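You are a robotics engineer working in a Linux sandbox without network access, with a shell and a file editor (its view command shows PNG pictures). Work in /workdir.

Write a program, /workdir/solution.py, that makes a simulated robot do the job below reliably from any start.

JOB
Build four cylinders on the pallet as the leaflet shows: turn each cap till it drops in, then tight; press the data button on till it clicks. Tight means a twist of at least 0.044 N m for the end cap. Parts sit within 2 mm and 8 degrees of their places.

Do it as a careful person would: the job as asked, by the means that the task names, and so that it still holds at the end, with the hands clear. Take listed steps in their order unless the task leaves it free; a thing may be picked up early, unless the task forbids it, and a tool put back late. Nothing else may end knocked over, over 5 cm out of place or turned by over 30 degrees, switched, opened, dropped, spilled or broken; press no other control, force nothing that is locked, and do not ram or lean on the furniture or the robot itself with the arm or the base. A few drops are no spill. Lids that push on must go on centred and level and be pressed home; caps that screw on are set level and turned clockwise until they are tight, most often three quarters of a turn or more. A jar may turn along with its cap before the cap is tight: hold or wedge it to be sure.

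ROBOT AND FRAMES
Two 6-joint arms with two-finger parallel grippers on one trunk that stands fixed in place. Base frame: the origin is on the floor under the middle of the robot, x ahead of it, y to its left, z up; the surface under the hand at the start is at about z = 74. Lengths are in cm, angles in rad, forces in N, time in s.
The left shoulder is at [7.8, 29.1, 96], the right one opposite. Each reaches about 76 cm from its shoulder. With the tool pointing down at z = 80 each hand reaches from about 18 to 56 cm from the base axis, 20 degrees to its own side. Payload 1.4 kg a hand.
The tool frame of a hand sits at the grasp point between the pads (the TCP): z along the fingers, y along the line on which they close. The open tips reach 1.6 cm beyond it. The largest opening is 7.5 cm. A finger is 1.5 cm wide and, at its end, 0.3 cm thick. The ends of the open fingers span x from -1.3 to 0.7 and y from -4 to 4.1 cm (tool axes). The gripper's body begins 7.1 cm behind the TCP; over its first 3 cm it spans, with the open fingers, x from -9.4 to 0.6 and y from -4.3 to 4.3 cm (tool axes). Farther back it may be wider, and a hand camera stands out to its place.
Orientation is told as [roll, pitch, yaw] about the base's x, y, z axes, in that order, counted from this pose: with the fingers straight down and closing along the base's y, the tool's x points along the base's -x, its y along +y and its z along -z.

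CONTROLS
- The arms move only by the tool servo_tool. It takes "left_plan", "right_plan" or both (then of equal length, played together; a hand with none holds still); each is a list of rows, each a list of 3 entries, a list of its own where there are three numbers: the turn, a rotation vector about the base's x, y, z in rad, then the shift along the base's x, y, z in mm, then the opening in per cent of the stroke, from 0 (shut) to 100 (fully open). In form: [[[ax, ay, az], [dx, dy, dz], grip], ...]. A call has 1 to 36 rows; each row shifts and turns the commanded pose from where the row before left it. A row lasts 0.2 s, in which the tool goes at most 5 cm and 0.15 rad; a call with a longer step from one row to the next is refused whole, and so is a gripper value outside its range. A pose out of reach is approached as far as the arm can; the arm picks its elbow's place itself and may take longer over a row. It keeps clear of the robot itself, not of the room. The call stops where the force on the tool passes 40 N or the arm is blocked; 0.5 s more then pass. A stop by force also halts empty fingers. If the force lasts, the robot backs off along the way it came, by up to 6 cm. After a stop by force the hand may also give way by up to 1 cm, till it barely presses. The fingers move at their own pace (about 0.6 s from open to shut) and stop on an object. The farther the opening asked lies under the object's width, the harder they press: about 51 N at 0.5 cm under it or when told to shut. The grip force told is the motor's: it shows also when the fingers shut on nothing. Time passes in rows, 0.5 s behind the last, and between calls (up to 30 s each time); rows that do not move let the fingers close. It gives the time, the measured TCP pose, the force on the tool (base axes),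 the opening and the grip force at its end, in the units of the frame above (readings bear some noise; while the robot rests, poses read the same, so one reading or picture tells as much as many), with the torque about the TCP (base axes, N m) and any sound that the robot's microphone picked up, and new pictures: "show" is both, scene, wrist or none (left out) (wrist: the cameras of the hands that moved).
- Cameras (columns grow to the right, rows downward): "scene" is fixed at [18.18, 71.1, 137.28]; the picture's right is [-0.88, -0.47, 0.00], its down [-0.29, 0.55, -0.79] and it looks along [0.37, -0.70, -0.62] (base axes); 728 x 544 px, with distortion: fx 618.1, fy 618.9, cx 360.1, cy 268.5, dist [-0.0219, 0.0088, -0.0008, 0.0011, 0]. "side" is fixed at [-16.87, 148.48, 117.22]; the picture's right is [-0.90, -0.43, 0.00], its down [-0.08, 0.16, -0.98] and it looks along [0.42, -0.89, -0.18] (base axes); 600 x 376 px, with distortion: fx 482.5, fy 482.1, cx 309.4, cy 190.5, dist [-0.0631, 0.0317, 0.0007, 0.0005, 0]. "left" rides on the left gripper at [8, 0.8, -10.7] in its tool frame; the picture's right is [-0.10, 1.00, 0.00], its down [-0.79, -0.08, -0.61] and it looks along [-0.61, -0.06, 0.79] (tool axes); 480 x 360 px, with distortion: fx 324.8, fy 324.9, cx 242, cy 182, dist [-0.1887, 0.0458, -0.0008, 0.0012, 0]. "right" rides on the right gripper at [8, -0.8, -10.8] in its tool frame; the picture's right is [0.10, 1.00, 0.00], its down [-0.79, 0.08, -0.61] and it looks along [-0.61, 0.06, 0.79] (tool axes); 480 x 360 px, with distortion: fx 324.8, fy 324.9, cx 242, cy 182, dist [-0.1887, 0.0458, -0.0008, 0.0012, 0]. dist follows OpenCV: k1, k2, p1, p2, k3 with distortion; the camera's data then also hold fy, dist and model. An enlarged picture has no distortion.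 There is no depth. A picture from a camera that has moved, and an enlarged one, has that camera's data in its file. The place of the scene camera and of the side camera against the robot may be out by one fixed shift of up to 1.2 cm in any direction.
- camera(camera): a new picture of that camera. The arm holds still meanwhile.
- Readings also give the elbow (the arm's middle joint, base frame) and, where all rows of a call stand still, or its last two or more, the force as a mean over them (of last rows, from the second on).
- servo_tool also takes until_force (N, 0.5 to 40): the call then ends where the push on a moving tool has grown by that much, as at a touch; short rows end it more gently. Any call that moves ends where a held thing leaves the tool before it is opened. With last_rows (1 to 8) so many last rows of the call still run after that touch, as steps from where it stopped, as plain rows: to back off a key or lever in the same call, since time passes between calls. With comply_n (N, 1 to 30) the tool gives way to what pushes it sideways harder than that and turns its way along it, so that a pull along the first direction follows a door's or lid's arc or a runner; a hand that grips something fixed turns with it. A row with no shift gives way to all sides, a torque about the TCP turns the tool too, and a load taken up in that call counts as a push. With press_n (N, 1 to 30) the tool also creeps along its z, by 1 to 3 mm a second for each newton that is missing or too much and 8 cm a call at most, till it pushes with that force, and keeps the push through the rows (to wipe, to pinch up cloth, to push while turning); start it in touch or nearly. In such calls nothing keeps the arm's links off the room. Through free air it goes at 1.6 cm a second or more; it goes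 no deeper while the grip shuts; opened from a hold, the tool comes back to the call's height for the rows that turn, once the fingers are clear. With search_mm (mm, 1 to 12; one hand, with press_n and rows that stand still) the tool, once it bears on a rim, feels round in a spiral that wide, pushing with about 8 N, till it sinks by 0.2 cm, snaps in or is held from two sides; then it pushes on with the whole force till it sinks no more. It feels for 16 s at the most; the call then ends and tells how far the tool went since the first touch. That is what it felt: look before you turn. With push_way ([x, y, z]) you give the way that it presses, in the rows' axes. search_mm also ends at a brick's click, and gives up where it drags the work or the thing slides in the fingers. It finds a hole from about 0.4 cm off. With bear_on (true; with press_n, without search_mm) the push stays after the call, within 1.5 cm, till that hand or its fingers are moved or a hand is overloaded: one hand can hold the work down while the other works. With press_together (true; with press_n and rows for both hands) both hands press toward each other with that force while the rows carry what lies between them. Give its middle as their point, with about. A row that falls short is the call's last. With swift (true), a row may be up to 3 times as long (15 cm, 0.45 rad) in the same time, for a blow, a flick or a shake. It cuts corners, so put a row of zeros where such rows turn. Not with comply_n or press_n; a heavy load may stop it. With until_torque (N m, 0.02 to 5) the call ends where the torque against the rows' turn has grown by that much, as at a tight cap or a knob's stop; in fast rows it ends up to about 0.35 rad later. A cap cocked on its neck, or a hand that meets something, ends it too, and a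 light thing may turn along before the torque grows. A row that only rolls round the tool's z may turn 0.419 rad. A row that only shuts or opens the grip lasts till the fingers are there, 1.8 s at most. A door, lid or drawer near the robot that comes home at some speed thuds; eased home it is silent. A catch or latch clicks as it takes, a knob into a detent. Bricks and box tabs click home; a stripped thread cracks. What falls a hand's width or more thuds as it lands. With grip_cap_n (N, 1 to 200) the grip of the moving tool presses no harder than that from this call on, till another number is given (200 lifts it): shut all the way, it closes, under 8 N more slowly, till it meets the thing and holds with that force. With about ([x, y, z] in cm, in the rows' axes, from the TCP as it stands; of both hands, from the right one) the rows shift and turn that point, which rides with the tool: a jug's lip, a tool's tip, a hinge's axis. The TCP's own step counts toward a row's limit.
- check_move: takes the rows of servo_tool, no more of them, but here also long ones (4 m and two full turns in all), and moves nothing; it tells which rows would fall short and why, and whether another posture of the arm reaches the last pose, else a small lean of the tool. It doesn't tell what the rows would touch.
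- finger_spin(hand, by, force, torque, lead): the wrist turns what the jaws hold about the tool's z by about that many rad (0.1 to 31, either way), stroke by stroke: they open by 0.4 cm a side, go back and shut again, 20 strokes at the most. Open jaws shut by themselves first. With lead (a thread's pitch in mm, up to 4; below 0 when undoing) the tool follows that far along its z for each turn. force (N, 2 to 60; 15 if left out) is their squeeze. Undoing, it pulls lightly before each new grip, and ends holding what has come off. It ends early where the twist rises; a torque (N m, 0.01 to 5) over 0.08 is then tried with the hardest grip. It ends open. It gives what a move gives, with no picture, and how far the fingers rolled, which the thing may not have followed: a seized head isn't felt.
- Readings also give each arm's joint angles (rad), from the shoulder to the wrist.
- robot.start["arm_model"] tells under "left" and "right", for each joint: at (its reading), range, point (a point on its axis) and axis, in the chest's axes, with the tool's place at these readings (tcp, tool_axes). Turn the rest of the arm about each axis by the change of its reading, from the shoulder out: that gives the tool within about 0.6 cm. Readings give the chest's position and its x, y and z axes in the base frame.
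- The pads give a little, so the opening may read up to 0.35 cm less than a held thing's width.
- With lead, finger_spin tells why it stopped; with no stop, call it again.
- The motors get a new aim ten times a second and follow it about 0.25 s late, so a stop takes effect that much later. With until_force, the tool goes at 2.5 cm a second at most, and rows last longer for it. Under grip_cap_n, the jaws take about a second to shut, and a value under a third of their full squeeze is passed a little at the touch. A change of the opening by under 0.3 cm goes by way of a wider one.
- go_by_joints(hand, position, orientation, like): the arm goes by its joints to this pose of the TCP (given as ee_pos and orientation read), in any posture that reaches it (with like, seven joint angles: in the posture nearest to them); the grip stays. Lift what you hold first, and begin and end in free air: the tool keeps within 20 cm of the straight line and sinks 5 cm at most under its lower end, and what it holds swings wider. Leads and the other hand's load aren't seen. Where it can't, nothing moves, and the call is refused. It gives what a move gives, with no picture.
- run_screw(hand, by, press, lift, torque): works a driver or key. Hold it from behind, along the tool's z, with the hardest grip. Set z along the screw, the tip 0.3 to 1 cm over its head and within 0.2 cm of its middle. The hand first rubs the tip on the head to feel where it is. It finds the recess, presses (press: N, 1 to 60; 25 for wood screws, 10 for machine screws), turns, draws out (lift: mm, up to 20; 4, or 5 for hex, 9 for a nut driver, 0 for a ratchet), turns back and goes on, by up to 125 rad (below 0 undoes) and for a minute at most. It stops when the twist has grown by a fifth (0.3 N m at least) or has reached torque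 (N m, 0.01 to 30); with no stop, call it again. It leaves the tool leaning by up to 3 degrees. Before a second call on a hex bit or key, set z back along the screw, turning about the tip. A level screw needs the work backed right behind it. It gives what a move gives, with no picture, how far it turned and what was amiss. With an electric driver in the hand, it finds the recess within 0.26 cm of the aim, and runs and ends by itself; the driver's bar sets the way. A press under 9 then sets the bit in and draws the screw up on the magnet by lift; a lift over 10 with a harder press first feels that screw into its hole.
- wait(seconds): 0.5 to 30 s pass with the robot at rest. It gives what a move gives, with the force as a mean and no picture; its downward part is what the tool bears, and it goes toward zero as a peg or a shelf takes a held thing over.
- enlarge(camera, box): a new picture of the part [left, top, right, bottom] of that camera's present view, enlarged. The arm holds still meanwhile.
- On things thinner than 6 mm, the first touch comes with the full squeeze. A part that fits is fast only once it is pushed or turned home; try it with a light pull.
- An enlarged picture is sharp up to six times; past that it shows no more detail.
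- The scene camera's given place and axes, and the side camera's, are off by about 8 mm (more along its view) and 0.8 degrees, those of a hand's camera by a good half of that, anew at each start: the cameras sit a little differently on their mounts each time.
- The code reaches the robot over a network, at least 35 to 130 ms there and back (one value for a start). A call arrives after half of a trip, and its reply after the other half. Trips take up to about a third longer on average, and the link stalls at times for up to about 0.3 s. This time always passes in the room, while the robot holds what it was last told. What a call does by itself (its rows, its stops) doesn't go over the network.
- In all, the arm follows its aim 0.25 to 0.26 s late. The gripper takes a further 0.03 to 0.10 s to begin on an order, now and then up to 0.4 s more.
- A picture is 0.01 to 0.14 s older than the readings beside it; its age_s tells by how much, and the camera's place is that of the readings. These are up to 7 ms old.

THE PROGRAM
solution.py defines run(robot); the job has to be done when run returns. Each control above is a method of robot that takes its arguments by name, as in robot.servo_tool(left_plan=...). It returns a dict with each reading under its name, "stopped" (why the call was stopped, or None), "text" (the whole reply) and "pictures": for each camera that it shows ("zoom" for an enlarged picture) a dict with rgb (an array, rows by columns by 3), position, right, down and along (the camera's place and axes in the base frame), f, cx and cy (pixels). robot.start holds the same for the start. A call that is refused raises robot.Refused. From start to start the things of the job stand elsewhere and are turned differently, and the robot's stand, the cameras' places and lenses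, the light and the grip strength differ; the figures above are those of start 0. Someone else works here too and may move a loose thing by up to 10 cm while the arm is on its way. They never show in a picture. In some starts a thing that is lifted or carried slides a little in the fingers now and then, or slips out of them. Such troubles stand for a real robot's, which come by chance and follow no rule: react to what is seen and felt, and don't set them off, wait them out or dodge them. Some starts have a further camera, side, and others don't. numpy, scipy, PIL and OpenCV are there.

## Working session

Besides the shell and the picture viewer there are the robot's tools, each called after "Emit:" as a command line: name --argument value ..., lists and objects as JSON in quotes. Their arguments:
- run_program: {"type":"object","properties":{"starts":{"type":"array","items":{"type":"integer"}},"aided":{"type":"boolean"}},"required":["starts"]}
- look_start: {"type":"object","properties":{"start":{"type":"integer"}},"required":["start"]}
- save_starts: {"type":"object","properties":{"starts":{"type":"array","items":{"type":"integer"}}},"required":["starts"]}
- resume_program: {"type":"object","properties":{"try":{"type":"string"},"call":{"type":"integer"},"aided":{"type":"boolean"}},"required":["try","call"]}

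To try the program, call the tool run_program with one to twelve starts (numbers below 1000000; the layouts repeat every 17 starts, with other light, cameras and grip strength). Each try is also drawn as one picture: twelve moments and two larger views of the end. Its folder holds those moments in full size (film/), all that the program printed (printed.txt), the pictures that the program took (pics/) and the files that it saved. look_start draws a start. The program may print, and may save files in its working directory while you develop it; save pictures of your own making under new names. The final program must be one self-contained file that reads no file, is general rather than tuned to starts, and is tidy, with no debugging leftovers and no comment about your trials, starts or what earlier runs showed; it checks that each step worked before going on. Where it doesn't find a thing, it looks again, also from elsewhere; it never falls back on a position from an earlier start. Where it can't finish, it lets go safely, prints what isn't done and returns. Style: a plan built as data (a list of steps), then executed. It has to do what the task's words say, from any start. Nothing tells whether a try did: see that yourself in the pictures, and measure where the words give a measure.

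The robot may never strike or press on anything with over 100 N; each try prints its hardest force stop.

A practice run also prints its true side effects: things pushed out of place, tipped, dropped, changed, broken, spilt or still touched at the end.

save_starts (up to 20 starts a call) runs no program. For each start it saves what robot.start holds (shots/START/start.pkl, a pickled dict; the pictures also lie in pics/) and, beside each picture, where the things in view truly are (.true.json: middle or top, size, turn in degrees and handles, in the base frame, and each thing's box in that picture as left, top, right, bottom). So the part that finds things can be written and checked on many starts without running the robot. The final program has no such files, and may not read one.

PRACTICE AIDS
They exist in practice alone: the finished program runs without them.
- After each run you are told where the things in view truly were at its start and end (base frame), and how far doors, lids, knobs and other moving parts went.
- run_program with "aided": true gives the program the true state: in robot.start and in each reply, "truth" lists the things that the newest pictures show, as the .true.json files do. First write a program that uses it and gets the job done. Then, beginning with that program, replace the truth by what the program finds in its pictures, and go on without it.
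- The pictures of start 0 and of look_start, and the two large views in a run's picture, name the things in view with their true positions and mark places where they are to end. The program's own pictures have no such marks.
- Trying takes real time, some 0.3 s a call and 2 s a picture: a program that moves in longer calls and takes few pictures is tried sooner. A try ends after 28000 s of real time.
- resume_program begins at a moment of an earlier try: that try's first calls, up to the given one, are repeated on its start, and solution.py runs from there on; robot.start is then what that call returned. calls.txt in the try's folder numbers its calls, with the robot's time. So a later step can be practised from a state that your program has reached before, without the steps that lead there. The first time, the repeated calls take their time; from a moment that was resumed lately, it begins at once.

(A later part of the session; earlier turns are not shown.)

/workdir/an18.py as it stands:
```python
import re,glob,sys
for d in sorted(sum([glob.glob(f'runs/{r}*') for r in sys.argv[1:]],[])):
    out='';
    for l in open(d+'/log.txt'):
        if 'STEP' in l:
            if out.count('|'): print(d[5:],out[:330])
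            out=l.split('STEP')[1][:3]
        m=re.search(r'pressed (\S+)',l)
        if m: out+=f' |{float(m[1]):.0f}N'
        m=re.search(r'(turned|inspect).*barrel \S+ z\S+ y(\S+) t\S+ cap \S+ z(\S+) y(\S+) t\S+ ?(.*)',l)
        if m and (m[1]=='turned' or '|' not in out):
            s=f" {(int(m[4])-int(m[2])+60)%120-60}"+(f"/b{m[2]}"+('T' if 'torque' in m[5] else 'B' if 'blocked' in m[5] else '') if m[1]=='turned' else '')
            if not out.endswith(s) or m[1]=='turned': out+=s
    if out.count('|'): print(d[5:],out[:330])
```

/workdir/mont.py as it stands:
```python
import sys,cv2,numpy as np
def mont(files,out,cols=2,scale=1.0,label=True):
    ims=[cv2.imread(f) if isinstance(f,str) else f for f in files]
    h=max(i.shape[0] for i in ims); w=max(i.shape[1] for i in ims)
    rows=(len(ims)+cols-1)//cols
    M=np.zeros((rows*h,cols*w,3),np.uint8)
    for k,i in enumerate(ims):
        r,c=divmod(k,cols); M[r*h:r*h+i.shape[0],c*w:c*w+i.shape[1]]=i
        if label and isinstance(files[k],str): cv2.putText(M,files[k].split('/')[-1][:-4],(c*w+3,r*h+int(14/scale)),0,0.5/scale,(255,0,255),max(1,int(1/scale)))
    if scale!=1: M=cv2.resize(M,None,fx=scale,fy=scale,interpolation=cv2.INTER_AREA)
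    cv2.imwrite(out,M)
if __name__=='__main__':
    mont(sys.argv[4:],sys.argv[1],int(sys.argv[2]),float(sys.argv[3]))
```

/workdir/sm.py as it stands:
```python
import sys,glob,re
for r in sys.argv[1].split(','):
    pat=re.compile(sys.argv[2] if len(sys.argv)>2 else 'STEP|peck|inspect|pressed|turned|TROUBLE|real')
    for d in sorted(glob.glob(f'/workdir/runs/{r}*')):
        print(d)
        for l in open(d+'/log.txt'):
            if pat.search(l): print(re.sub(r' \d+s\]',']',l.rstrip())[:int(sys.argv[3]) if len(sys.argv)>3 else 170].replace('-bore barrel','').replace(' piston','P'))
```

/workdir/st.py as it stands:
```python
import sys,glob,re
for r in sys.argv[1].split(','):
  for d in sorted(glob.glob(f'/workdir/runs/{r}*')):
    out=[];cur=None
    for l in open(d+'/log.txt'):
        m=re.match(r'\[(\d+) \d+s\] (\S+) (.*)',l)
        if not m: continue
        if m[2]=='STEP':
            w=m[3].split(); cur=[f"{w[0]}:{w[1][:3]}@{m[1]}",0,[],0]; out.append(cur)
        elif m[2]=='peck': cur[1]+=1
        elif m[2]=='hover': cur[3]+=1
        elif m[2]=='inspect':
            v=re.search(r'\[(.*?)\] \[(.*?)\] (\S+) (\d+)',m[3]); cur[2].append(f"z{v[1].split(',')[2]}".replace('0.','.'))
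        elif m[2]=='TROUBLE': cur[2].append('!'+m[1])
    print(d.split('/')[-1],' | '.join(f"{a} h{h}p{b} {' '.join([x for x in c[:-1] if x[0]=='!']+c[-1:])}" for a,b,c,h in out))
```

```bash
cd /workdir; python3 an18.py 043 | cut -c1-250
```

```text
043_start34  2  |10N
043_start34  16 39 |14N 21/b172 5/b170B -2/b168B -6/b163B |14N -6/b163T |14N -6/b158T
043_start34  18 55 |14N 38/b40 22/b39 10/b35 10/b21 |14N 10/b21T |14N 10/b20T
043_start34  20 |14N |14N |14N
043_start34  22 41 |14N 25/b-112 7/b-112 -4/b-115 -5/b-117 |14N -4/b-118T |14N -4/b-121T
043_start39  2  |10N
043_start39  7  |5N
043_start39  16 57 |14N 40/b-177 23/b-178 12/b-180T |14N 12/b180T
043_start39  18 54 |14N 37/b-176 21/b-177 9/b-179 8/b180 |14N 8/b175 8/b175T |14N 8/b175T
043_start39  20 |14N |14N |14N
043_start39  22 -59 |14N 44/b65 27/b64 16/b62 16/b59 |14N 16/b59T |14N 16/b58T
043_start41  2  |10N
043_start41  16 42 |14N 26/b-173 9/b-173 -3/b-175 -2/b-179 |14N -2/b-180T |14N -3/b179T
043_start41  18 32 |14N 15/b49 -1/b48 -13/b46 -13/b42 |14N -12/b40T |14N -13/b40T
043_start41  20 44 |14N 28/b76 11/b75 -1/b72T |14N -1/b71T
043_start41  22 |14N |14N |14N
043_start43  2  |10N
043_start43  8  |5N
043_start43  16 46 |14N 31/b123 14/b123 2/b120T |14N 2/b117T
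043_start43  18 56 |14N 39/b143 23/b142 11/b140 11/b135 |14N 11/b134T |14N 11/b133T
043_start43  20 |14N |14N |14N
043_start43  22 37 |14N 20/b65 4/b64 -8/b62 -8/b62T |14N -8/b59T
043_start46  2  |10N
043_start46  16 |14N |14N |14N |14N |14N |14N
043_start46  18 -57 |14N 47/b106 30/b105 18/b103 18/b100 |14N 18/b99T |14N 19/b93 18/b82 18/b66 19/b63 |14N 18/b62T |14N 19/b61T
043_start46  20 39 |14N 22/b-112 6/b-113 -6/b-115 -6/b-117 |14N -6/b-122T |14N -6/b-122T
043_start46  22 39 |14N 23/b139 6/b139 -6/b135 -6/b130 |14N -5/b128T |14N -6/b125T
043_start47  2  |10N
043_start47  16 55 |14N 38/b-117 22/b-118 10/b-120 10/b-126 |14N 10/b-127T |14N 9/b-127T
043_start47  18 |14N |14N |14N |14N |14N
043_start47  20 54 |14N 37/b-26 20/b-26 9/b-29 8/b-33 |14N 8/b-33T |14N 8/b-35T
043_start47  22 55 |14N 36/b0B 21/b-2B |14N 10/b-5T |14N 9/b-7T
043_start48  2  |10N
043_start50  2  |10N
043_start50  16 42 |14N 26/b-159 9/b-159 -2/b-162 -3/b-165 |14N -2/b-166T |14N -3/b-166T
043_start50  18 |14N |14N |14N
043_start50  20 42 |14N 25/b126 9/b125 -3/b123T |14N -3/b123T
043_start50  22 45 |14N 28/b-178 12/b-179 0/b179 -1/b177 |14N -1/b176T |14N 0/b175T
043_start53  2  |10N
043_start53  16 27 |14N 19/b114B |14N 20/b115B |14N 12/b116B |14N 13/b115B 6/b115B -2/b114B -11/b111T |14N -18/b112B -17/b107B -18/b103T
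043_start53  18 54 |14N 36/b55B 21/b53B |14N 9/b49B 8/b45B 9/b41B 8/b38B |14N 9/b37T |14N 8/b33B |14N 9/b31B |14N 9/b27B |14N 9/b27T |14N 9/b26T
043_start53  20 |14N |14N |14N
043_start53  22 45 |14N 28/b31 12/b30 0/b28 0/b26 |14N 0/b21T |14N 0/b19T
043_start55  2  |10N
043_start55  16 -56 |14N 55/b-113B 47/b-113B 35/b-116B 28/b-118 |14N 29/b-119B |14N 28/b-120B 21/b-121B 19/b-126B 19/b-133B |14N 20/b-135B |14N 20/b-135B 19/b-136B 20/b-143B 20/b-149
043_start55  18 |14N |14N |14N
043_start55  20 39 |14N 23/b166 6/b165 -7/b164 -6/b160 |14N -6/b163T |14N -6/b160 -6/b157 -6/b155 -6/b153 |14N -6/b147 -6/b143 -7/b140 -6/b138 |14N -6/b137T |14N -6/b136T
043_start55  22 -59 |14N 47/b-8 29/b-8 13/b-9 2/b-10T |14N 3/b-11T
043_start61  2  |10N
043_start61  16 |14N |14N |14N
043_start61  18 51 |14N 35/b45 18/b44 6/b43 6/b40 |14N 6/b38T |14N 6/b38T
043_start61  20 -58 |14N 46/b177 29/b177 17/b174 17/b171 |14N 18/b170T |14N 17/b169T
043_start61  22 35 |14N 18/b51 2/b50 -10/b48 -9/b45 |14N -10/b41 -10/b38 -10/b34 -10/b28 |14N -10/b27T |14N -9/b26T
043_start66  2  |10N
043_start66  14 |5N
043_start66  16 46 |14N 29/b62 13/b61 1/b59 0/b57 |14N 0/b55T |14N 1/b52T
043_start66  18 |14N |14N |14N |14N
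043_start66  20 35 |14N 19/b-135 2/b-136 -10/b-138 -9/b-142 |14N -9/b-143T |14N -10/b-143T
043_start66  22 39 |14N 23/b134 5/b134 -7/b132 -6/b127 |14N -6/b125T |14N -6/b125T
```

```bash
cd /workdir && python3 sm.py 043_start48 'STEP|TROUBLE|PLACE|pallet \[|hover|peck|inspect|grip |grasp err' 200 | grep -v "  fit" | awk '/STEP 8/,0' | head -90
```

```text
[316] STEP 8 smallP at pocket 3
[321] TROUBLE the smallP is not where it was seen
[366] grasp err [-0.07,0.0,-0.11]
[369] grip [-0.05,-0.01,1.22] [-0.3,0.0,-0.96] 0.68
[373] grip [-0.1,-0.03,1.32] [-0.31,0.0,-0.95] 0.68
[376] grip [-0.02,-0.02,1.19] [-0.3,0.0,-0.96] 0.68
[376] hover smallP [0.02,0.29,0.53] [-0.7,0.02] [0.0,0.0,0.0]
[379] grip [-0.01,-0.01,1.18] [-0.3,0.0,-0.96] 0.68
[379] hover smallP [0.04,0.15,0.32] [-0.1,0.28] [0.0,0.0,0.0]
[382] grip [-0.01,-0.01,1.18] [-0.29,0.0,-0.96] 0.68
[382] hover smallP [-0.01,-0.1,0.16] [0.18,-0.05] [0.0,0.0,0.0]
[385] grip [-0.02,-0.01,1.18] [-0.3,0.0,-0.96] 0.68
[385] peck smallP [0.09,-0.12,-0.04] [-0.06,0.4] barrel 53.7,16.3 z78.7 y-129 t0
[388] grip [-0.02,-0.01,1.19] [-0.3,0.0,-0.96] 0.68
[388] hover smallP [0.13,-0.16,0.64] [0.11,-0.02] [-0.04,0.0,0.0]
[391] grip [-0.01,-0.01,1.17] [-0.29,0.0,-0.96] 0.68
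[391] hover smallP [-0.19,-0.05,0.52] [-0.09,0.04] [-0.04,0.0,0.0]
[394] grip [-0.01,-0.01,1.18] [-0.29,0.0,-0.96] 0.68
[394] hover smallP [-0.08,-0.06,0.17] [0.16,-0.11] [-0.04,0.0,0.0]
[397] grip [-0.03,-0.02,1.21] [-0.29,0.0,-0.96] 0.68
[397] peck smallP [-0.03,-0.07,-0.05] [0.08,-0.07] barrel 53.7,16.2 z78.7 y-129 t0
[400] grip [-0.01,-0.01,1.18] [-0.3,0.0,-0.96] 0.68
[400] hover smallP [0.02,-0.01,0.34] [0.08,0.08] [-0.02,0.0,0.0]
[403] grip [-0.04,-0.02,1.22] [-0.29,0.0,-0.96] 0.68
[403] peck smallP [0.03,-0.01,-0.06] [-0.0,-0.01] barrel 53.7,16.2 z78.7 y-129 t0
[406] grip [-0.01,-0.01,1.18] [-0.29,0.0,-0.96] 0.68
[406] hover smallP [0.01,0.0,0.55] [-0.02,-0.02] [-0.01,-0.01,0.0]
[409] grip [-0.04,-0.02,1.21] [-0.29,0.0,-0.96] 0.68
[409] peck smallP [0.03,-0.01,-0.05] [-0.05,-0.07] barrel 53.6,16.3 z78.7 y-129 t0
[412] grip [-0.01,-0.01,1.18] [-0.3,0.0,-0.96] 0.68
[412] hover smallP [-0.12,0.07,0.35] [0.1,-0.16] [-0.06,-0.02,0.0]
[415] grip [-0.01,-0.01,1.17] [-0.29,0.0,-0.96] 0.68
[415] hover smallP [-0.13,-0.01,0.51] [0.21,-0.17] [-0.06,-0.02,0.0]
[418] grip [0.01,-0.01,1.15] [-0.3,0.0,-0.96] 0.68
[418] peck smallP [0.04,-0.08,-0.83] [0.18,0.26] barrel 53.7,16.3 z78.7 y-129 t0
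[422] inspect smallP [-0.08,0.01,1.79] [-1.72,1.82] 0.69 62 False barrel 53.1,16.4 z80.8 y-130 t1
[426] inspect smallP [-0.01,-0.03,2.03] [0.95,-0.22] 0.42 76 False barrel 53.6,16.2 z78.7 y-131 t0
[426] TROUBLE the smallP is not seen on its place
[427] PLACE smallP [49.0,8.1,74.6] 103
[469] TROUBLE the smallP is not where it was seen
[660] grasp err [-0.03,0.03,-0.2]
[661] grasp err [-0.06,0.01,0.24]
[662] grasp err [-0.03,-0.08,0.19]
[663] grasp err [-0.09,-0.07,0.08]
[666] grip [0.26,-0.01,1.53] [-0.2,-0.0,-0.98] 0.68
[668] grip [0.26,-0.01,1.53] [-0.2,-0.0,-0.98] 0.68
[670] PLACE smallP [34.0,34.5,75.1] 1
[678] grasp err [-0.14,-0.04,-0.04]
[681] grip [0.13,-0.02,1.62] [-0.29,0.0,-0.96] 0.65
[685] grip [0.08,-0.02,1.71] [-0.31,-0.0,-0.95] 0.65
[688] grip [0.15,-0.02,1.59] [-0.29,0.0,-0.96] 0.65
[688] hover smallP [0.05,0.11,0.72] [-0.82,-0.15] [0.0,0.0,0.0]
[691] grip [0.16,-0.01,1.58] [-0.29,0.0,-0.96] 0.65
[691] hover smallP [-0.01,0.08,0.51] [-0.07,-0.57] [0.0,0.0,0.0]
[694] grip [0.14,-0.02,1.61] [-0.29,0.0,-0.96] 0.65
[694] peck smallP [-0.02,0.1,-0.05] [0.11,-0.47] barrel 53.7,16.2 z78.7 y-131 t0
[697] grip [0.17,-0.01,1.57] [-0.29,0.0,-0.96] 0.65
[697] hover smallP [-0.03,-0.0,0.47] [-0.13,0.03] [0.04,-0.01,0.0]
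[700] grip [0.16,-0.01,1.57] [-0.29,0.0,-0.96] 0.65
[700] hover smallP [0.08,-0.02,0.44] [0.03,-0.08] [0.04,-0.01,0.0]
[703] grip [0.13,-0.02,1.63] [-0.3,0.0,-0.96] 0.65
[703] peck smallP [0.04,0.02,-0.08] [0.25,-0.11] barrel 53.7,16.2 z78.7 y-131 t0
[706] grip [0.16,-0.01,1.58] [-0.29,0.0,-0.96] 0.65
[706] hover smallP [-0.03,-0.04,0.11] [-0.0,-0.11] [0.07,-0.01,0.0]
[709] grip [0.16,-0.01,1.58] [-0.29,-0.0,-0.96] 0.65
[709] hover smallP [0.14,-0.1,0.64] [-0.39,0.1] [0.07,-0.01,0.0]
[712] grip [0.16,-0.01,1.57] [-0.29,0.0,-0.96] 0.65
[712] hover smallP [-0.08,-0.0,0.19] [-0.19,-0.15] [0.07,-0.01,0.0]
[715] grip [0.15,-0.02,1.6] [-0.3,0.0,-0.96] 0.65
[715] hover smallP [0.25,0.03,0.7] [0.47,0.07] [0.07,-0.01,0.0]
[718] grip [0.16,-0.01,1.58] [-0.29,0.0,-0.96] 0.65
[718] hover smallP [0.13,0.09,0.34] [0.01,0.22] [0.07,-0.01,0.0]
[721] grip [0.16,-0.01,1.57] [-0.29,0.0,-0.96] 0.65
[721] peck smallP [0.1,0.1,-0.02] [-0.13,0.14] barrel 53.7,16.2 z78.7 y-131 t0
[724] grip [0.16,-0.01,1.58] [-0.29,-0.0,-0.96] 0.65
[724] hover smallP [0.07,0.03,0.42] [0.06,0.24] [0.07,-0.01,0.0]
[727] grip [0.17,-0.01,1.56] [-0.29,0.0,-0.96] 0.65
[727] peck smallP [0.02,0.01,-0.92] [0.05,0.06] barrel 53.6,16.2 z78.7 y-131 t0
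[731] inspect smallP [-0.03,0.01,0.11] [-1.16,-0.02] 1.0 38 False barrel 53.6,16.2 z78.7 y-131 t0
[731] STEP 9 smallP at pocket 4
[918] TROUBLE no smallP was found
[1301] TROUBLE no smallP was found
[1680] TROUBLE no smallP was found
[2051] TROUBLE no smallP was found
[2347] TROUBLE the smallP is not where it was seen
```

```bash
cd /workdir && awk -F'[][ ]' '$2>=360 && $2<=428' runs/043_start48/log.txt | grep -v "fit .* pallet\|level" | sed -n '1,16p;62,200p' | cut -c1-250
```

```text
[361 309s]   fit 361 small piston [37.87,42.32,73.64] moved [0.34,-0.42,-0.36] tilt [-0.2,-0.3] q 0.97 69
[362 316s]     l 24 d [3.63,-42.35,-0.59] w [-0.02,-0.0,-0.5] -> [46.82,8.27,81.96] F [2.8,-2.0,1.4] T [0.05,0.08,0.03] g 2.47 0.1  
[363 316s]   fit 363 small piston [46.87,8.43,74.15] moved [0.15,-0.09,0.15] tilt [-0.3,0.4] q 0.95 76
[364 317s]     l 3 d [0.48,0.01,-3.16] w [0.0,-0.01,-0.0] -> [47.11,8.11,78.89] F [-0.2,0.8,1.6] T [0.04,0.08,0.02] g 2.47 0.1  
[365 317s]   fit 365 small piston [46.77,8.44,74.12] moved [-0.06,-0.05,0.12] tilt [-0.3,-0.1] q 0.99 76
[366 318s]     l 2 d [0.31,0.04,-1.56] w [-0.0,-0.01,0.0] -> [47.38,8.1,77.26] F [0.1,-0.1,0.7] T [0.03,0.03,0.01] g 2.47 0.1  
[366 318s] grasp err [-0.07,0.0,-0.11]
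[367 321s]     l 6 d [0.0,0.0,0.0] w [0.0,0.0,0.0] -> [47.18,8.21,77.0] F [-1.0,0.3,0.0] T [0.01,0.01,-0.04] g 0.68 24.3 {'grip_cap_n': 15.0} 
[368 322s]     l 3 d [-0.32,0.17,2.46] w [0.0,-0.0,0.0] -> [46.89,8.44,78.94] F [-4.3,2.4,0.4] T [-0.05,-0.1,-0.01] g 0.68 23.6  
[369 322s]   fit 369 small piston [46.37,8.66,76.07] moved [-0.13,0.02,0.09] tilt [0.6,-0.2] q 1.0 46
[369 322s] grip [-0.05,-0.01,1.22] [-0.3,0.0,-0.96] 0.68
[370 325s]     l 13 d [7.21,7.31,6.15] w [-0.01,-0.01,0.2] -> [54.14,15.87,85.89] F [2.9,-0.7,1.4] T [0.05,0.07,-0.01] g 0.68 24.2  
[373 325s]   fit 373 small piston [53.63,15.98,82.93] moved [0.06,-0.03,-0.08] tilt [-0.5,-0.3] q 0.98 46
[373 325s] grip [-0.1,-0.03,1.32] [-0.31,0.0,-0.95] 0.68
[373 325s]   fit 373 narrow-bore barrel [52.95,16.2,77.53] moved [-0.02,0.03,0.08] tilt [0.0,-0.1] q 0.95 142
[374 328s]     l 10 d [-0.68,0.24,-2.67] w [-0.01,0.01,-0.0] -> [53.55,16.24,83.23] F [-3.0,0.8,1.2] T [0.02,-0.02,0.03] g 0.68 23.9  
[403 347s]   fit 403 small piston [52.97,16.08,79.8] moved [0.04,-0.01,-0.03] tilt [-0.0,-0.0] q 1.0 46
[403 347s] grip [-0.04,-0.02,1.22] [-0.29,0.0,-0.96] 0.68
[403 347s]   fit 403 narrow-bore barrel [52.94,16.08,77.54] moved [-0.06,0.04,0.09] tilt [0.0,-0.1] q 0.87 102
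[403 347s] peck small piston [0.03,-0.01,-0.06] [-0.0,-0.01] barrel 53.7,16.2 z78.7 y-129 t0
[404 350s]     l 8 d [-0.01,0.0,1.2] w [-0.0,0.0,-0.0] -> [53.56,15.94,83.21] F [-0.1,-0.4,1.0] T [0.01,0.03,-0.03] g 0.68 24.4  
[406 350s]   fit 406 small piston [52.9,16.11,80.41] moved [-0.03,0.02,0.03] tilt [-0.0,-0.0] q 1.0 46
[406 350s] grip [-0.01,-0.01,1.18] [-0.29,0.0,-0.96] 0.68
[406 350s]   fit 406 narrow-bore barrel [52.89,16.1,77.54] moved [-0.09,0.05,0.09] tilt [0.0,-0.2] q 0.91 110
[406 350s] hover small piston [0.01,0.0,0.55] [-0.02,-0.02] [-0.01,-0.01,0.0]
[407 351s]     l 4 d [-0.01,0.0,-1.37] w [-0.0,0.0,-0.0] -> [53.59,15.99,82.57] F [2.2,-0.2,5.9] T [0.04,0.19,0.01] g 0.68 23.9  
[409 351s]   fit 409 small piston [52.97,16.13,79.8] moved [0.03,-0.01,-0.02] tilt [-0.0,-0.1] q 1.0 46
[409 351s] grip [-0.04,-0.02,1.21] [-0.29,0.0,-0.96] 0.68
[409 351s]   fit 409 narrow-bore barrel [52.94,16.13,77.54] moved [-0.07,0.05,0.09] tilt [0.0,-0.1] q 0.88 102
[409 351s] peck small piston [0.03,-0.01,-0.05] [-0.05,-0.07] barrel 53.6,16.3 z78.7 y-129 t0
[410 354s]     l 8 d [-0.04,-0.01,1.26] w [-0.0,0.0,-0.0] -> [53.43,15.95,83.05] F [2.8,-0.4,1.0] T [0.0,0.09,-0.02] g 0.68 23.3  
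[412 354s]   fit 412 small piston [52.78,16.11,80.2] moved [-0.03,0.01,0.02] tilt [0.1,-0.2] q 1.0 46
[412 354s] grip [-0.01,-0.01,1.18] [-0.3,0.0,-0.96] 0.68
[412 354s]   fit 412 narrow-bore barrel [52.9,16.04,77.53] moved [-0.07,0.04,0.08] tilt [0.1,-0.2] q 0.88 105
[412 354s] hover small piston [-0.12,0.07,0.35] [0.1,-0.16] [-0.06,-0.02,0.0]
[413 356s]     l 6 d [0.04,-0.05,0.04] w [-0.0,-0.0,-0.0] -> [53.41,15.86,83.17] F [-2.9,1.1,-0.5] T [0.01,0.06,0.0] g 0.68 24.3  
[415 356s]   fit 415 small piston [52.75,16.02,80.37] moved [-0.01,0.0,0.01] tilt [0.2,-0.2] q 1.0 46
[415 356s] grip [-0.01,-0.01,1.17] [-0.29,0.0,-0.96] 0.68
[415 356s]   fit 415 narrow-bore barrel [52.88,16.03,77.55] moved [-0.08,0.05,0.1] tilt [0.1,-0.2] q 0.9 105
[415 356s] hover small piston [-0.13,-0.01,0.51] [0.21,-0.17] [-0.06,-0.02,0.0]
[416 358s]     l 4 d [-0.01,0.0,-1.32] w [-0.0,0.0,-0.0] -> [53.6,15.67,81.81] F [0.2,0.1,0.9] T [0.01,0.05,-0.02] g 0.68 24.3  
[418 358s]   fit 418 small piston [52.93,15.96,79.04] moved [-0.02,0.0,0.01] tilt [0.2,0.3] q 0.96 28
[418 358s] grip [0.01,-0.01,1.15] [-0.3,0.0,-0.96] 0.68
[418 358s]   fit 418 narrow-bore barrel [52.9,16.04,77.56] moved [-0.06,0.14,0.11] tilt [0.0,-0.2] q 0.71 99
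[418 358s] peck small piston [0.04,-0.08,-0.83] [0.18,0.26] barrel 53.7,16.3 z78.7 y-129 t0
[419 364s]     l 4 d [0.0,0.0,0.0] w [0.0,0.0,0.0] -> [53.62,15.72,81.79] F [0.6,-0.1,0.6] T [0.02,0.07,-0.01] g 1.1 0.1  
[420 366s]     l 4 d [0.01,-0.0,2.99] w [0.0,-0.0,0.0] -> [53.24,15.94,83.87] F [0.3,0.0,-2.4] T [-0.03,-0.04,-0.01] g 1.1 0.1  
[422 366s]   fit 422 small piston [52.99,15.92,78.43] moved [-0.01,-0.11,0.71] tilt [-0.2,-0.6] q 0.33 46
[422 366s]   fit 422 small piston [53.04,16.02,78.92] moved [0.04,-0.0,0.5] tilt [-0.7,-0.1] q 0.42 52
[422 366s]   fit 422 small piston [52.93,16.04,79.51] moved [-0.07,0.01,0.39] tilt [-2.0,1.7] q 0.68 62
[422 366s]   fit 422 small piston [52.92,16.03,79.51] moved [-0.08,0.01,-0.31] tilt [-1.7,1.8] q 0.69 62
[422 366s] inspect small piston [-0.08,0.01,1.79] [-1.72,1.82] 0.69 62 False barrel 53.1,16.4 z80.8 y-130 t1
[423 368s]     l 4 d [0.62,-0.13,0.91] w [0.02,-0.02,-0.5] -> [54.06,15.73,85.48] F [0.2,-0.3,1.1] T [0.02,-0.06,0.07] g 0.65 44.8  
[426 368s]   fit 426 small piston [53.02,16.14,77.75] moved [0.04,0.04,0.03] tilt [0.7,0.7] q 0.25 36
[426 368s]   fit 426 small piston [53.08,16.14,79.07] moved [0.1,0.04,0.65] tilt [1.5,0.4] q 0.29 52
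[426 368s]   fit 426 small piston [53.0,16.15,79.59] moved [0.02,0.05,0.47] tilt [1.6,2.3] q 0.35 68
[426 368s]   fit 426 small piston [52.97,16.07,79.75] moved [-0.01,-0.03,-0.07] tilt [0.9,-0.2] q 0.42 76
[426 368s] inspect small piston [-0.01,-0.03,2.03] [0.95,-0.22] 0.42 76 False barrel 53.6,16.2 z78.7 y-131 t0
[426 368s] TROUBLE the small piston is not seen on its place
[427 370s]     l 3 d [0.0,0.0,0.0] w [0.0,0.0,0.0] -> [54.05,15.76,85.53] F [-4.6,1.0,-0.5] T [-0.02,-0.02,0.04] g 1.63 0.1  
[427 370s] PLACE small piston [49.0,8.1,74.6] 103
[428 371s]     l 3 d [0.01,-0.0,1.17] w [0.0,-0.0,0.0] -> [53.76,15.81,85.93] F [-1.4,1.1,-1.3] T [0.01,-0.05,0.01] g 1.63 0.1  
```

```bash
cd /workdir && cat an13.py; python3 an13.py 043_start48:418 043_start48:422 043_start48:426 043_start48:369
```

```text
import sys
exec(open('offline.py').read())
from mont import mont
ims=[]
for a in sys.argv[1:]:
    r,c=a.split(':'); c=int(c)
    Fs=[f for f in fits_of(r) if f['call']==c and f['kind']!='pallet']
    s=shot_of(r,Fs[0])
    im=cv2.resize(s.rgb,None,fx=2,fy=2,interpolation=cv2.INTER_CUBIC).clip(0,255).astype(np.uint8)[:,:,::-1].copy()
    best={}
    for F in Fs:
        if F['q']>=best.get(F['kind'],{'q':-1})['q']: best[F['kind']]=F
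    for F in best.values():
        k=KN[F['kind']]; P=Pose(*F['pose'])
        pts,px,n,cu=visible_part(s,k.outline(P.inv()@s.camera.p),P,k.solids(P)+F['solids'])
        d=nearest_edges(s.rgb,px,n,cu,2.5)
        for p,e in zip(px,d): cv2.circle(im,tuple(int(q) for q in (p*2+0.5).round()),2,(255,255,0) if abs(e)<1.1 else (255,0,255),-1)
    cv2.putText(im,a,(5,25),0,0.8,(255,0,255),2)
    ims.append(im)
mont(ims,'m.png',2,0.85)
```

View /workdir/m.png

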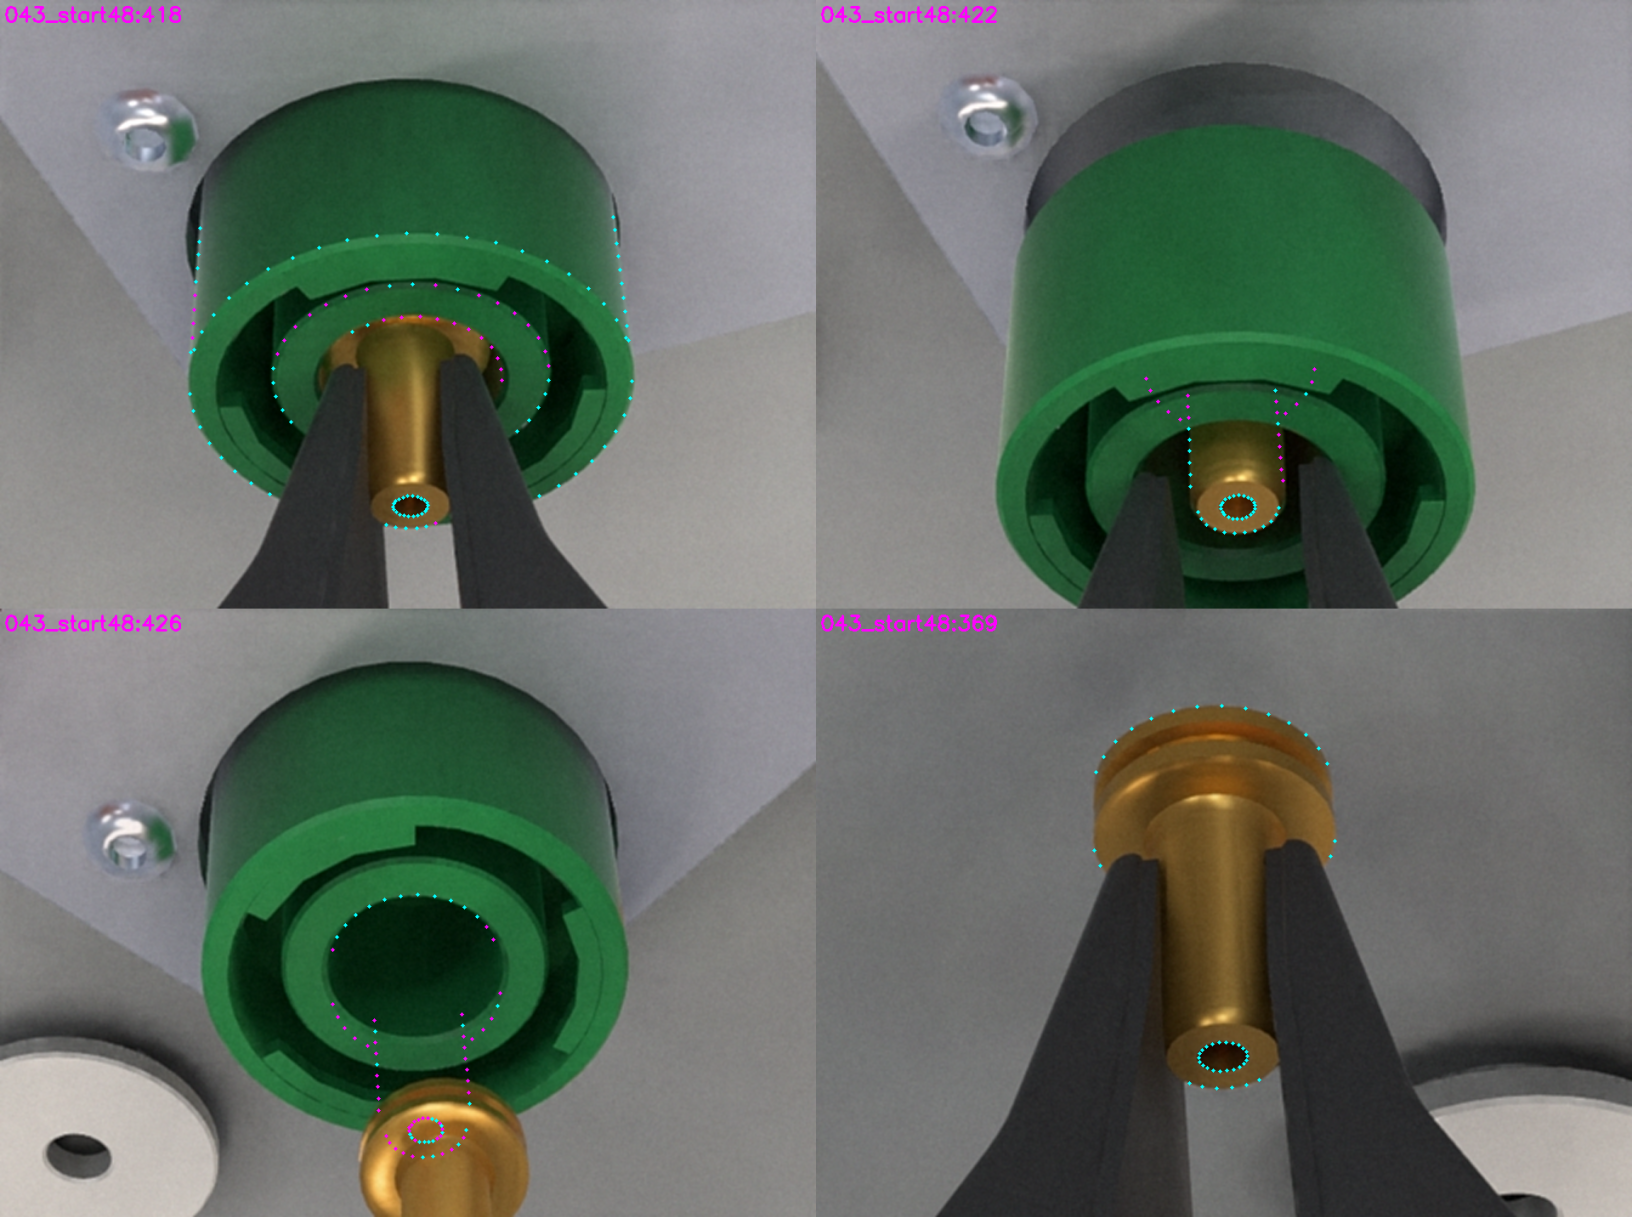

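```bash
cd /workdir && python3 st.py 043 2>&1 | cut -c1-330; for s in 55 46 61 50 48; do echo == $s; python3 sm.py 043_start$s 'TROUBLE|PLACE|\] pallet ' 420 | grep -v "^\[1\]" | head -24; done
```

```text
043_start34 0:fin@0 h0p0  | 1:dat@100 h3p1 z-.02 | 2:dat@147 h0p0 z-.02 | 3:wid@158 h2p1 z.08 | 4:nar@187 h9p2 z.01 | 5:nar@241 h7p3 z-.02 | 6:wid@307 h4p2 z.05 | 7:lar@341 h3p1 z.07 | 8:sma@371 h5p2 z.15 | 9:sma@409 h1p1 z.1 | 10:lar@432 h5p2 z.02 | 11:spr@472 h3p1 z.24 | 12:spr@502 h6p2 z.19 | 13:spr@543 h7p2 z.18 | 14:spr@587
043_start39 0:fin@0 h0p0  | 1:dat@169 h3p1 z.16 | 2:dat@205 h0p0 z.03 | 3:wid@216 h12p4 z.12 | 4:nar@283 h2p1 z.02 | 5:nar@308 h9p4 z.12 | 6:wid@369 h5p3 z.13 | 7:lar@414 h6p3 z.21 | 8:sma@472 h5p3 z.18 | 9:sma@517 h6p2 z.18 | 10:lar@559 h6p3 z.12 | 11:spr@619 h4p1 z.32 | 12:spr@651 h8p4 z.32 | 13:spr@720 h2p1 z.3 | 14:spr@745 h
043_start41 0:fin@0 h0p0  | 1:dat@70 h1p1 z.01 | 2:dat@108 h0p0 z-.0 | 3:wid@119 h3p1 z.07 | 4:nar@147 h7p2 z.09 | 5:nar@190 h4p1 z.12 | 6:wid@221 h5p1 z.13 | 7:lar@256 h4p1 z.12 | 8:sma@291 h7p1 z.12 | 9:sma@335 h8p3 z.18 | 10:lar@386 h14p4 z.13 | 11:spr@456 h2p1 z.27 | 12:spr@485 h11p2 z.18 | 13:spr@562 h5p2 z.18 | 14:spr@604 
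043_start43 0:fin@0 h0p0  | 1:dat@124 h2p1 z.15 | 2:dat@149 h0p0 z.03 | 3:wid@160 h2p1 z.07 | 4:nar@187 h8p2 z.18 | 5:nar@233 h6p3 z.16 | 6:wid@277 h2p1 z.13 | 7:lar@302 h10p6 z.11 | 8:sma@366 h3p1 z.16 | 9:sma@411 h11p6 z.17 | 10:lar@479 h3p1 z.12 | 11:spr@511 h3p1 z.3 | 12:spr@542 h4p1 z.3 | 13:spr@573 h1p1 z.26 | 14:spr@599 h
043_start46 0:fin@0 h0p0  | 1:dat@169 h3p1 z.12 | 2:dat@200 h0p0 z.02 | 3:wid@211 h3p2 z.07 | 4:nar@249 h4p2 z.1 | 5:nar@311 h3p1 z.09 | 6:wid@346 h7p1 z.08 | 7:lar@392 h1p1 z.11 | 8:sma@420 h11p4 z.19 | 9:sma@499 h13p6 z.1 | 10:lar@580 h9p2 z.11 | 11:spr@632 h3p1 z.19 | 12:spr@665 h2p1 !671 z.24 | 13:spr@800 h3p1 z.14 | 14:spr@
043_start47 0:fin@0 h0p0  | 1:dat@112 h3p1 z.12 | 2:dat@141 h0p0 z.0 | 3:wid@152 h6p1 z.09 | 4:nar@192 h8p2 z.05 | 5:nar@239 h4p1 z.05 | 6:wid@273 h24p5 z.04 | 7:lar@377 h12p4 z.11 | 8:sma@443 h9p2 z.12 | 9:sma@492 h13p3 z.14 | 10:lar@557 h4p1 z.03 | 11:spr@588 h3p1 z.41 | 12:spr@617 h14p3 z.16 | 13:spr@684 h5p2 z.08 | 14:spr@73
043_start48 0:fin@0 h0p0  | 1:dat@89 h3p1 z.02 | 2:dat@118 h0p0 z.01 | 3:wid@129 h6p2 z.05 | 4:nar@172 h1p1 z.1 | 5:nar@195 h7p2 z.15 | 6:wid@242 h3p1 z.03 | 7:lar@288 h3p1 z.11 | 8:sma@316 h20p9 !321 !426 !469 z.11 | 9:sma@731 h0p0 !918 !1301 !1680 !2051 !2347
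043_start50 0:fin@0 h0p0  | 1:dat@84 h1p1 z.14 | 2:dat@109 h0p0 z.03 | 3:wid@120 h1p1 z.06 | 4:nar@145 h8p1 z-.01 | 5:nar@191 h3p1 z.02 | 6:wid@222 h5p1 z.1 | 7:lar@280 h2p1 z.04 | 8:sma@307 h8p2 z.05 | 9:sma@354 h4p2 z.11 | 10:lar@389 h13p6 z.1 | 11:spr@464 h7p2 z.1 | 12:spr@507 h12p4 z.16 | 13:spr@572 h2p1 z.25 | 14:spr@597 h2
043_start53 0:fin@0 h0p0  | 1:dat@110 h12p4 z.14 | 2:dat@182 h0p0 z-.03 | 3:wid@193 h11p5 z-.0 | 4:nar@279 h6p1 z.03 | 5:nar@336 h2p1 z.05 | 6:wid@364 h5p1 z.05 | 7:lar@402 h7p3 z-.01 | 8:sma@452 h3p1 z.09 | 9:sma@503 h2p1 z.18 | 10:lar@532 h4p1 z.06 | 11:spr@567 h6p2 z.03 | 12:spr@628 h1p1 z.14 | 13:spr@673 h4p1 z.13 | 14:spr@7
043_start55 0:fin@0 h0p0  | 1:dat@90 h7p1 z.17 | 2:dat@133 h0p0 z.03 | 3:wid@144 h5p2 z.05 | 4:nar@182 h5p1 z.02 | 5:nar@218 h10p3 z.06 | 6:wid@296 h3p1 z.03 | 7:lar@324 h5p2 z.07 | 8:sma@366 h3p1 !374 z.11 | 9:sma@439 h3p1 z.13 | 10:lar@473 h17p6 z.1 | 11:spr@563 h4p1 z.18 | 12:spr@616 h7p2 z.26 | 13:spr@661 h11p4 z.19 | 14:spr
043_start61 0:fin@0 h0p0  | 1:dat@95 h3p1 z.15 | 2:dat@123 h0p0 z.01 | 3:wid@134 h6p2 z.16 | 4:nar@174 h4p1 z.07 | 5:nar@211 h3p1 z.06 | 6:wid@255 h5p2 z.11 | 7:lar@294 h2p1 z.1 | 8:sma@326 h4p2 z.14 | 9:sma@379 h3p1 z.16 | 10:lar@410 h5p1 z.04 | 11:spr@447 h6p1 z.45 | 12:spr@485 h6p2 z.26 | 13:spr@526 h2p1 z.16 | 14:spr@553 h9p
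043_start66 0:fin@0 h0p0  | 1:dat@110 h4p1 z-.01 | 2:dat@149 h0p0 z-.02 | 3:wid@160 h2p1 z.09 | 4:nar@186 h2p1 z.07 | 5:nar@212 h10p4 z.17 | 6:wid@270 h4p1 z.05 | 7:lar@301 h3p2 z.04 | 8:sma@332 h10p2 z.27 | 9:sma@384 h7p2 z.16 | 10:lar@446 h14p6 z.25 | 11:spr@526 h5p1 z.35 | 12:spr@563 h3p1 z.22 | 13:spr@593 h4p2 z.24 | 14:spr@
== 55
/workdir/runs/043_start55
[90] pallet [53.43,6.99,78.15] 1.24 [] spr[47.0,-5.0] end[56.0,-12.0] nar[31.0,7.0] lar[40.0,18.0] sma[37.0,27.0] dat[36.0,-13.0] lar[39.0,-4.0] spr[39.0,-31.0] end[36.0,-19.0] end[33.0,-4.0] end[32.0,-28.0] wid[51.0,26.0] nar[68.0,27.0] sma[60.0,19.0] spr[55.0,-18.0] spr[29.0,21.0] wid[46.0,18.0]
[237] PLACE narrow [31.7,8.4,75.3] 1
[369] PLACE smallP [28.8,29.2,75.1] 0
[374] TROUBLE the smallP is not where it was seen
[578] PLACE coil spring [42.0,-9.4,74.8] 0
[771] PLACE end cap [37.8,-12.3,74.4] 1
== 46
/workdir/runs/043_start46
[169] pallet [51.14,-4.3,78.15] -4.05 [] wid[62.0,5.0] nar[61.0,17.0] lar[47.0,-18.0] sma[64.0,-10.0] end[35.0,-12.0] end[70.0,-27.0] end[52.0,-26.0] wid[41.0,24.0] sma[44.0,9.0] dat[29.0,-4.0] spr[29.0,1.0] spr[64.0,-14.0] end[59.0,-16.0] end[56.0,9.0] lar[51.0,22.0] nar[49.0,16.0] spr[64.0,-18.0] spr[35.0,-21.0]
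[268] PLACE narrow [38.3,6.4,75.3] 1
[433] PLACE smallP [43.2,-23.5,75.2] 3
[671] TROUBLE the spring is not where it was seen
[896] TROUBLE the end cap is not where it was seen
== 61
/workdir/runs/043_start61
[95] pallet [39.07,-1.46,78.15] -1.46 [] end[51.0,2.0] wid[40.0,23.0] nar[47.0,20.0] spr[34.0,22.0] spr[39.0,-21.0] end[52.0,-22.0] end[43.0,-34.0] lar[27.0,4.0] spr[19.0,1.0] spr[22.0,-3.0] lar[61.0,24.0] nar[54.0,34.0] dat[30.0,28.0] wid[26.0,20.0] sma[28.0,37.0] sma[26.0,27.0] end[21.0,-18.0]
[223] PLACE narrow [32.2,13.6,75.3] 1
[340] PLACE smallP [29.4,13.0,75.1] 1
[565] PLACE coil spring [25.6,5.1,74.8] 0
[958] TROUBLE the fingers did not get round the end cap
[981] PLACE end cap [30.6,-16.8,75.1] 1
[982] PLACE end cap [31.3,-16.5,74.4] 1
== 50
/workdir/runs/043_start50
[84] pallet [49.1,-7.82,78.15] -6.82 [] nar[54.0,6.0] spr[43.0,5.0] end[59.0,-8.0] dat[39.0,-23.0] spr[48.0,-20.0] end[56.0,-29.0] end[72.0,-32.0] end[54.0,-38.0] nar[40.0,20.0] lar[33.0,17.0] sma[30.0,21.0] lar[30.0,-1.0] sma[63.0,-19.0] spr[39.0,-36.0] spr[35.0,-16.0] wid[57.0,17.0] wid[63.0,28.0]
[238] PLACE wide [36.9,2.1,75.3] 1
[639] PLACE end cap [38.8,-22.3,74.4] 0
[709] PLACE end cap [57.8,-7.7,75.1] 1
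[710] TROUBLE the end cap is not seen in the fingers
[735] PLACE end cap [38.5,-28.9,75.3] 1
[826] PLACE end cap [34.3,-18.8,75.4] 0
[827] PLACE end cap [34.5,-18.6,74.4] 0
== 48
/workdir/runs/043_start48
[89] pallet [50.05,21.37,78.15] 11.12 [] wid[66.0,8.0] sma[47.0,8.0] spr[39.0,2.0] end[50.0,-5.0] end[54.0,7.0] dat[38.0,25.0] spr[27.0,-9.0] spr[32.0,-20.0] end[33.0,-3.0] wid[64.0,27.0] lar[60.0,41.0] nar[39.0,33.0] spr[42.0,5.0] end[50.0,-19.0] nar[35.0,37.0] nar[44.0,39.0] sma[43.0,50.0] lar[60.0,18.0]
[256] PLACE wide [37.4,15.1,75.3] 2
[321] TROUBLE the smallP is not where it was seen
[426] TROUBLE the smallP is not seen on its place
[427] PLACE smallP [49.0,8.1,74.6] 103
[469] TROUBLE the smallP is not where it was seen
[670] PLACE smallP [34.0,34.5,75.1] 1
[918] TROUBLE no smallP was found
[1301] TROUBLE no smallP was found
[1680] TROUBLE no smallP was found
[2051] TROUBLE no smallP was found
[2347] TROUBLE the smallP is not where it was seen
```

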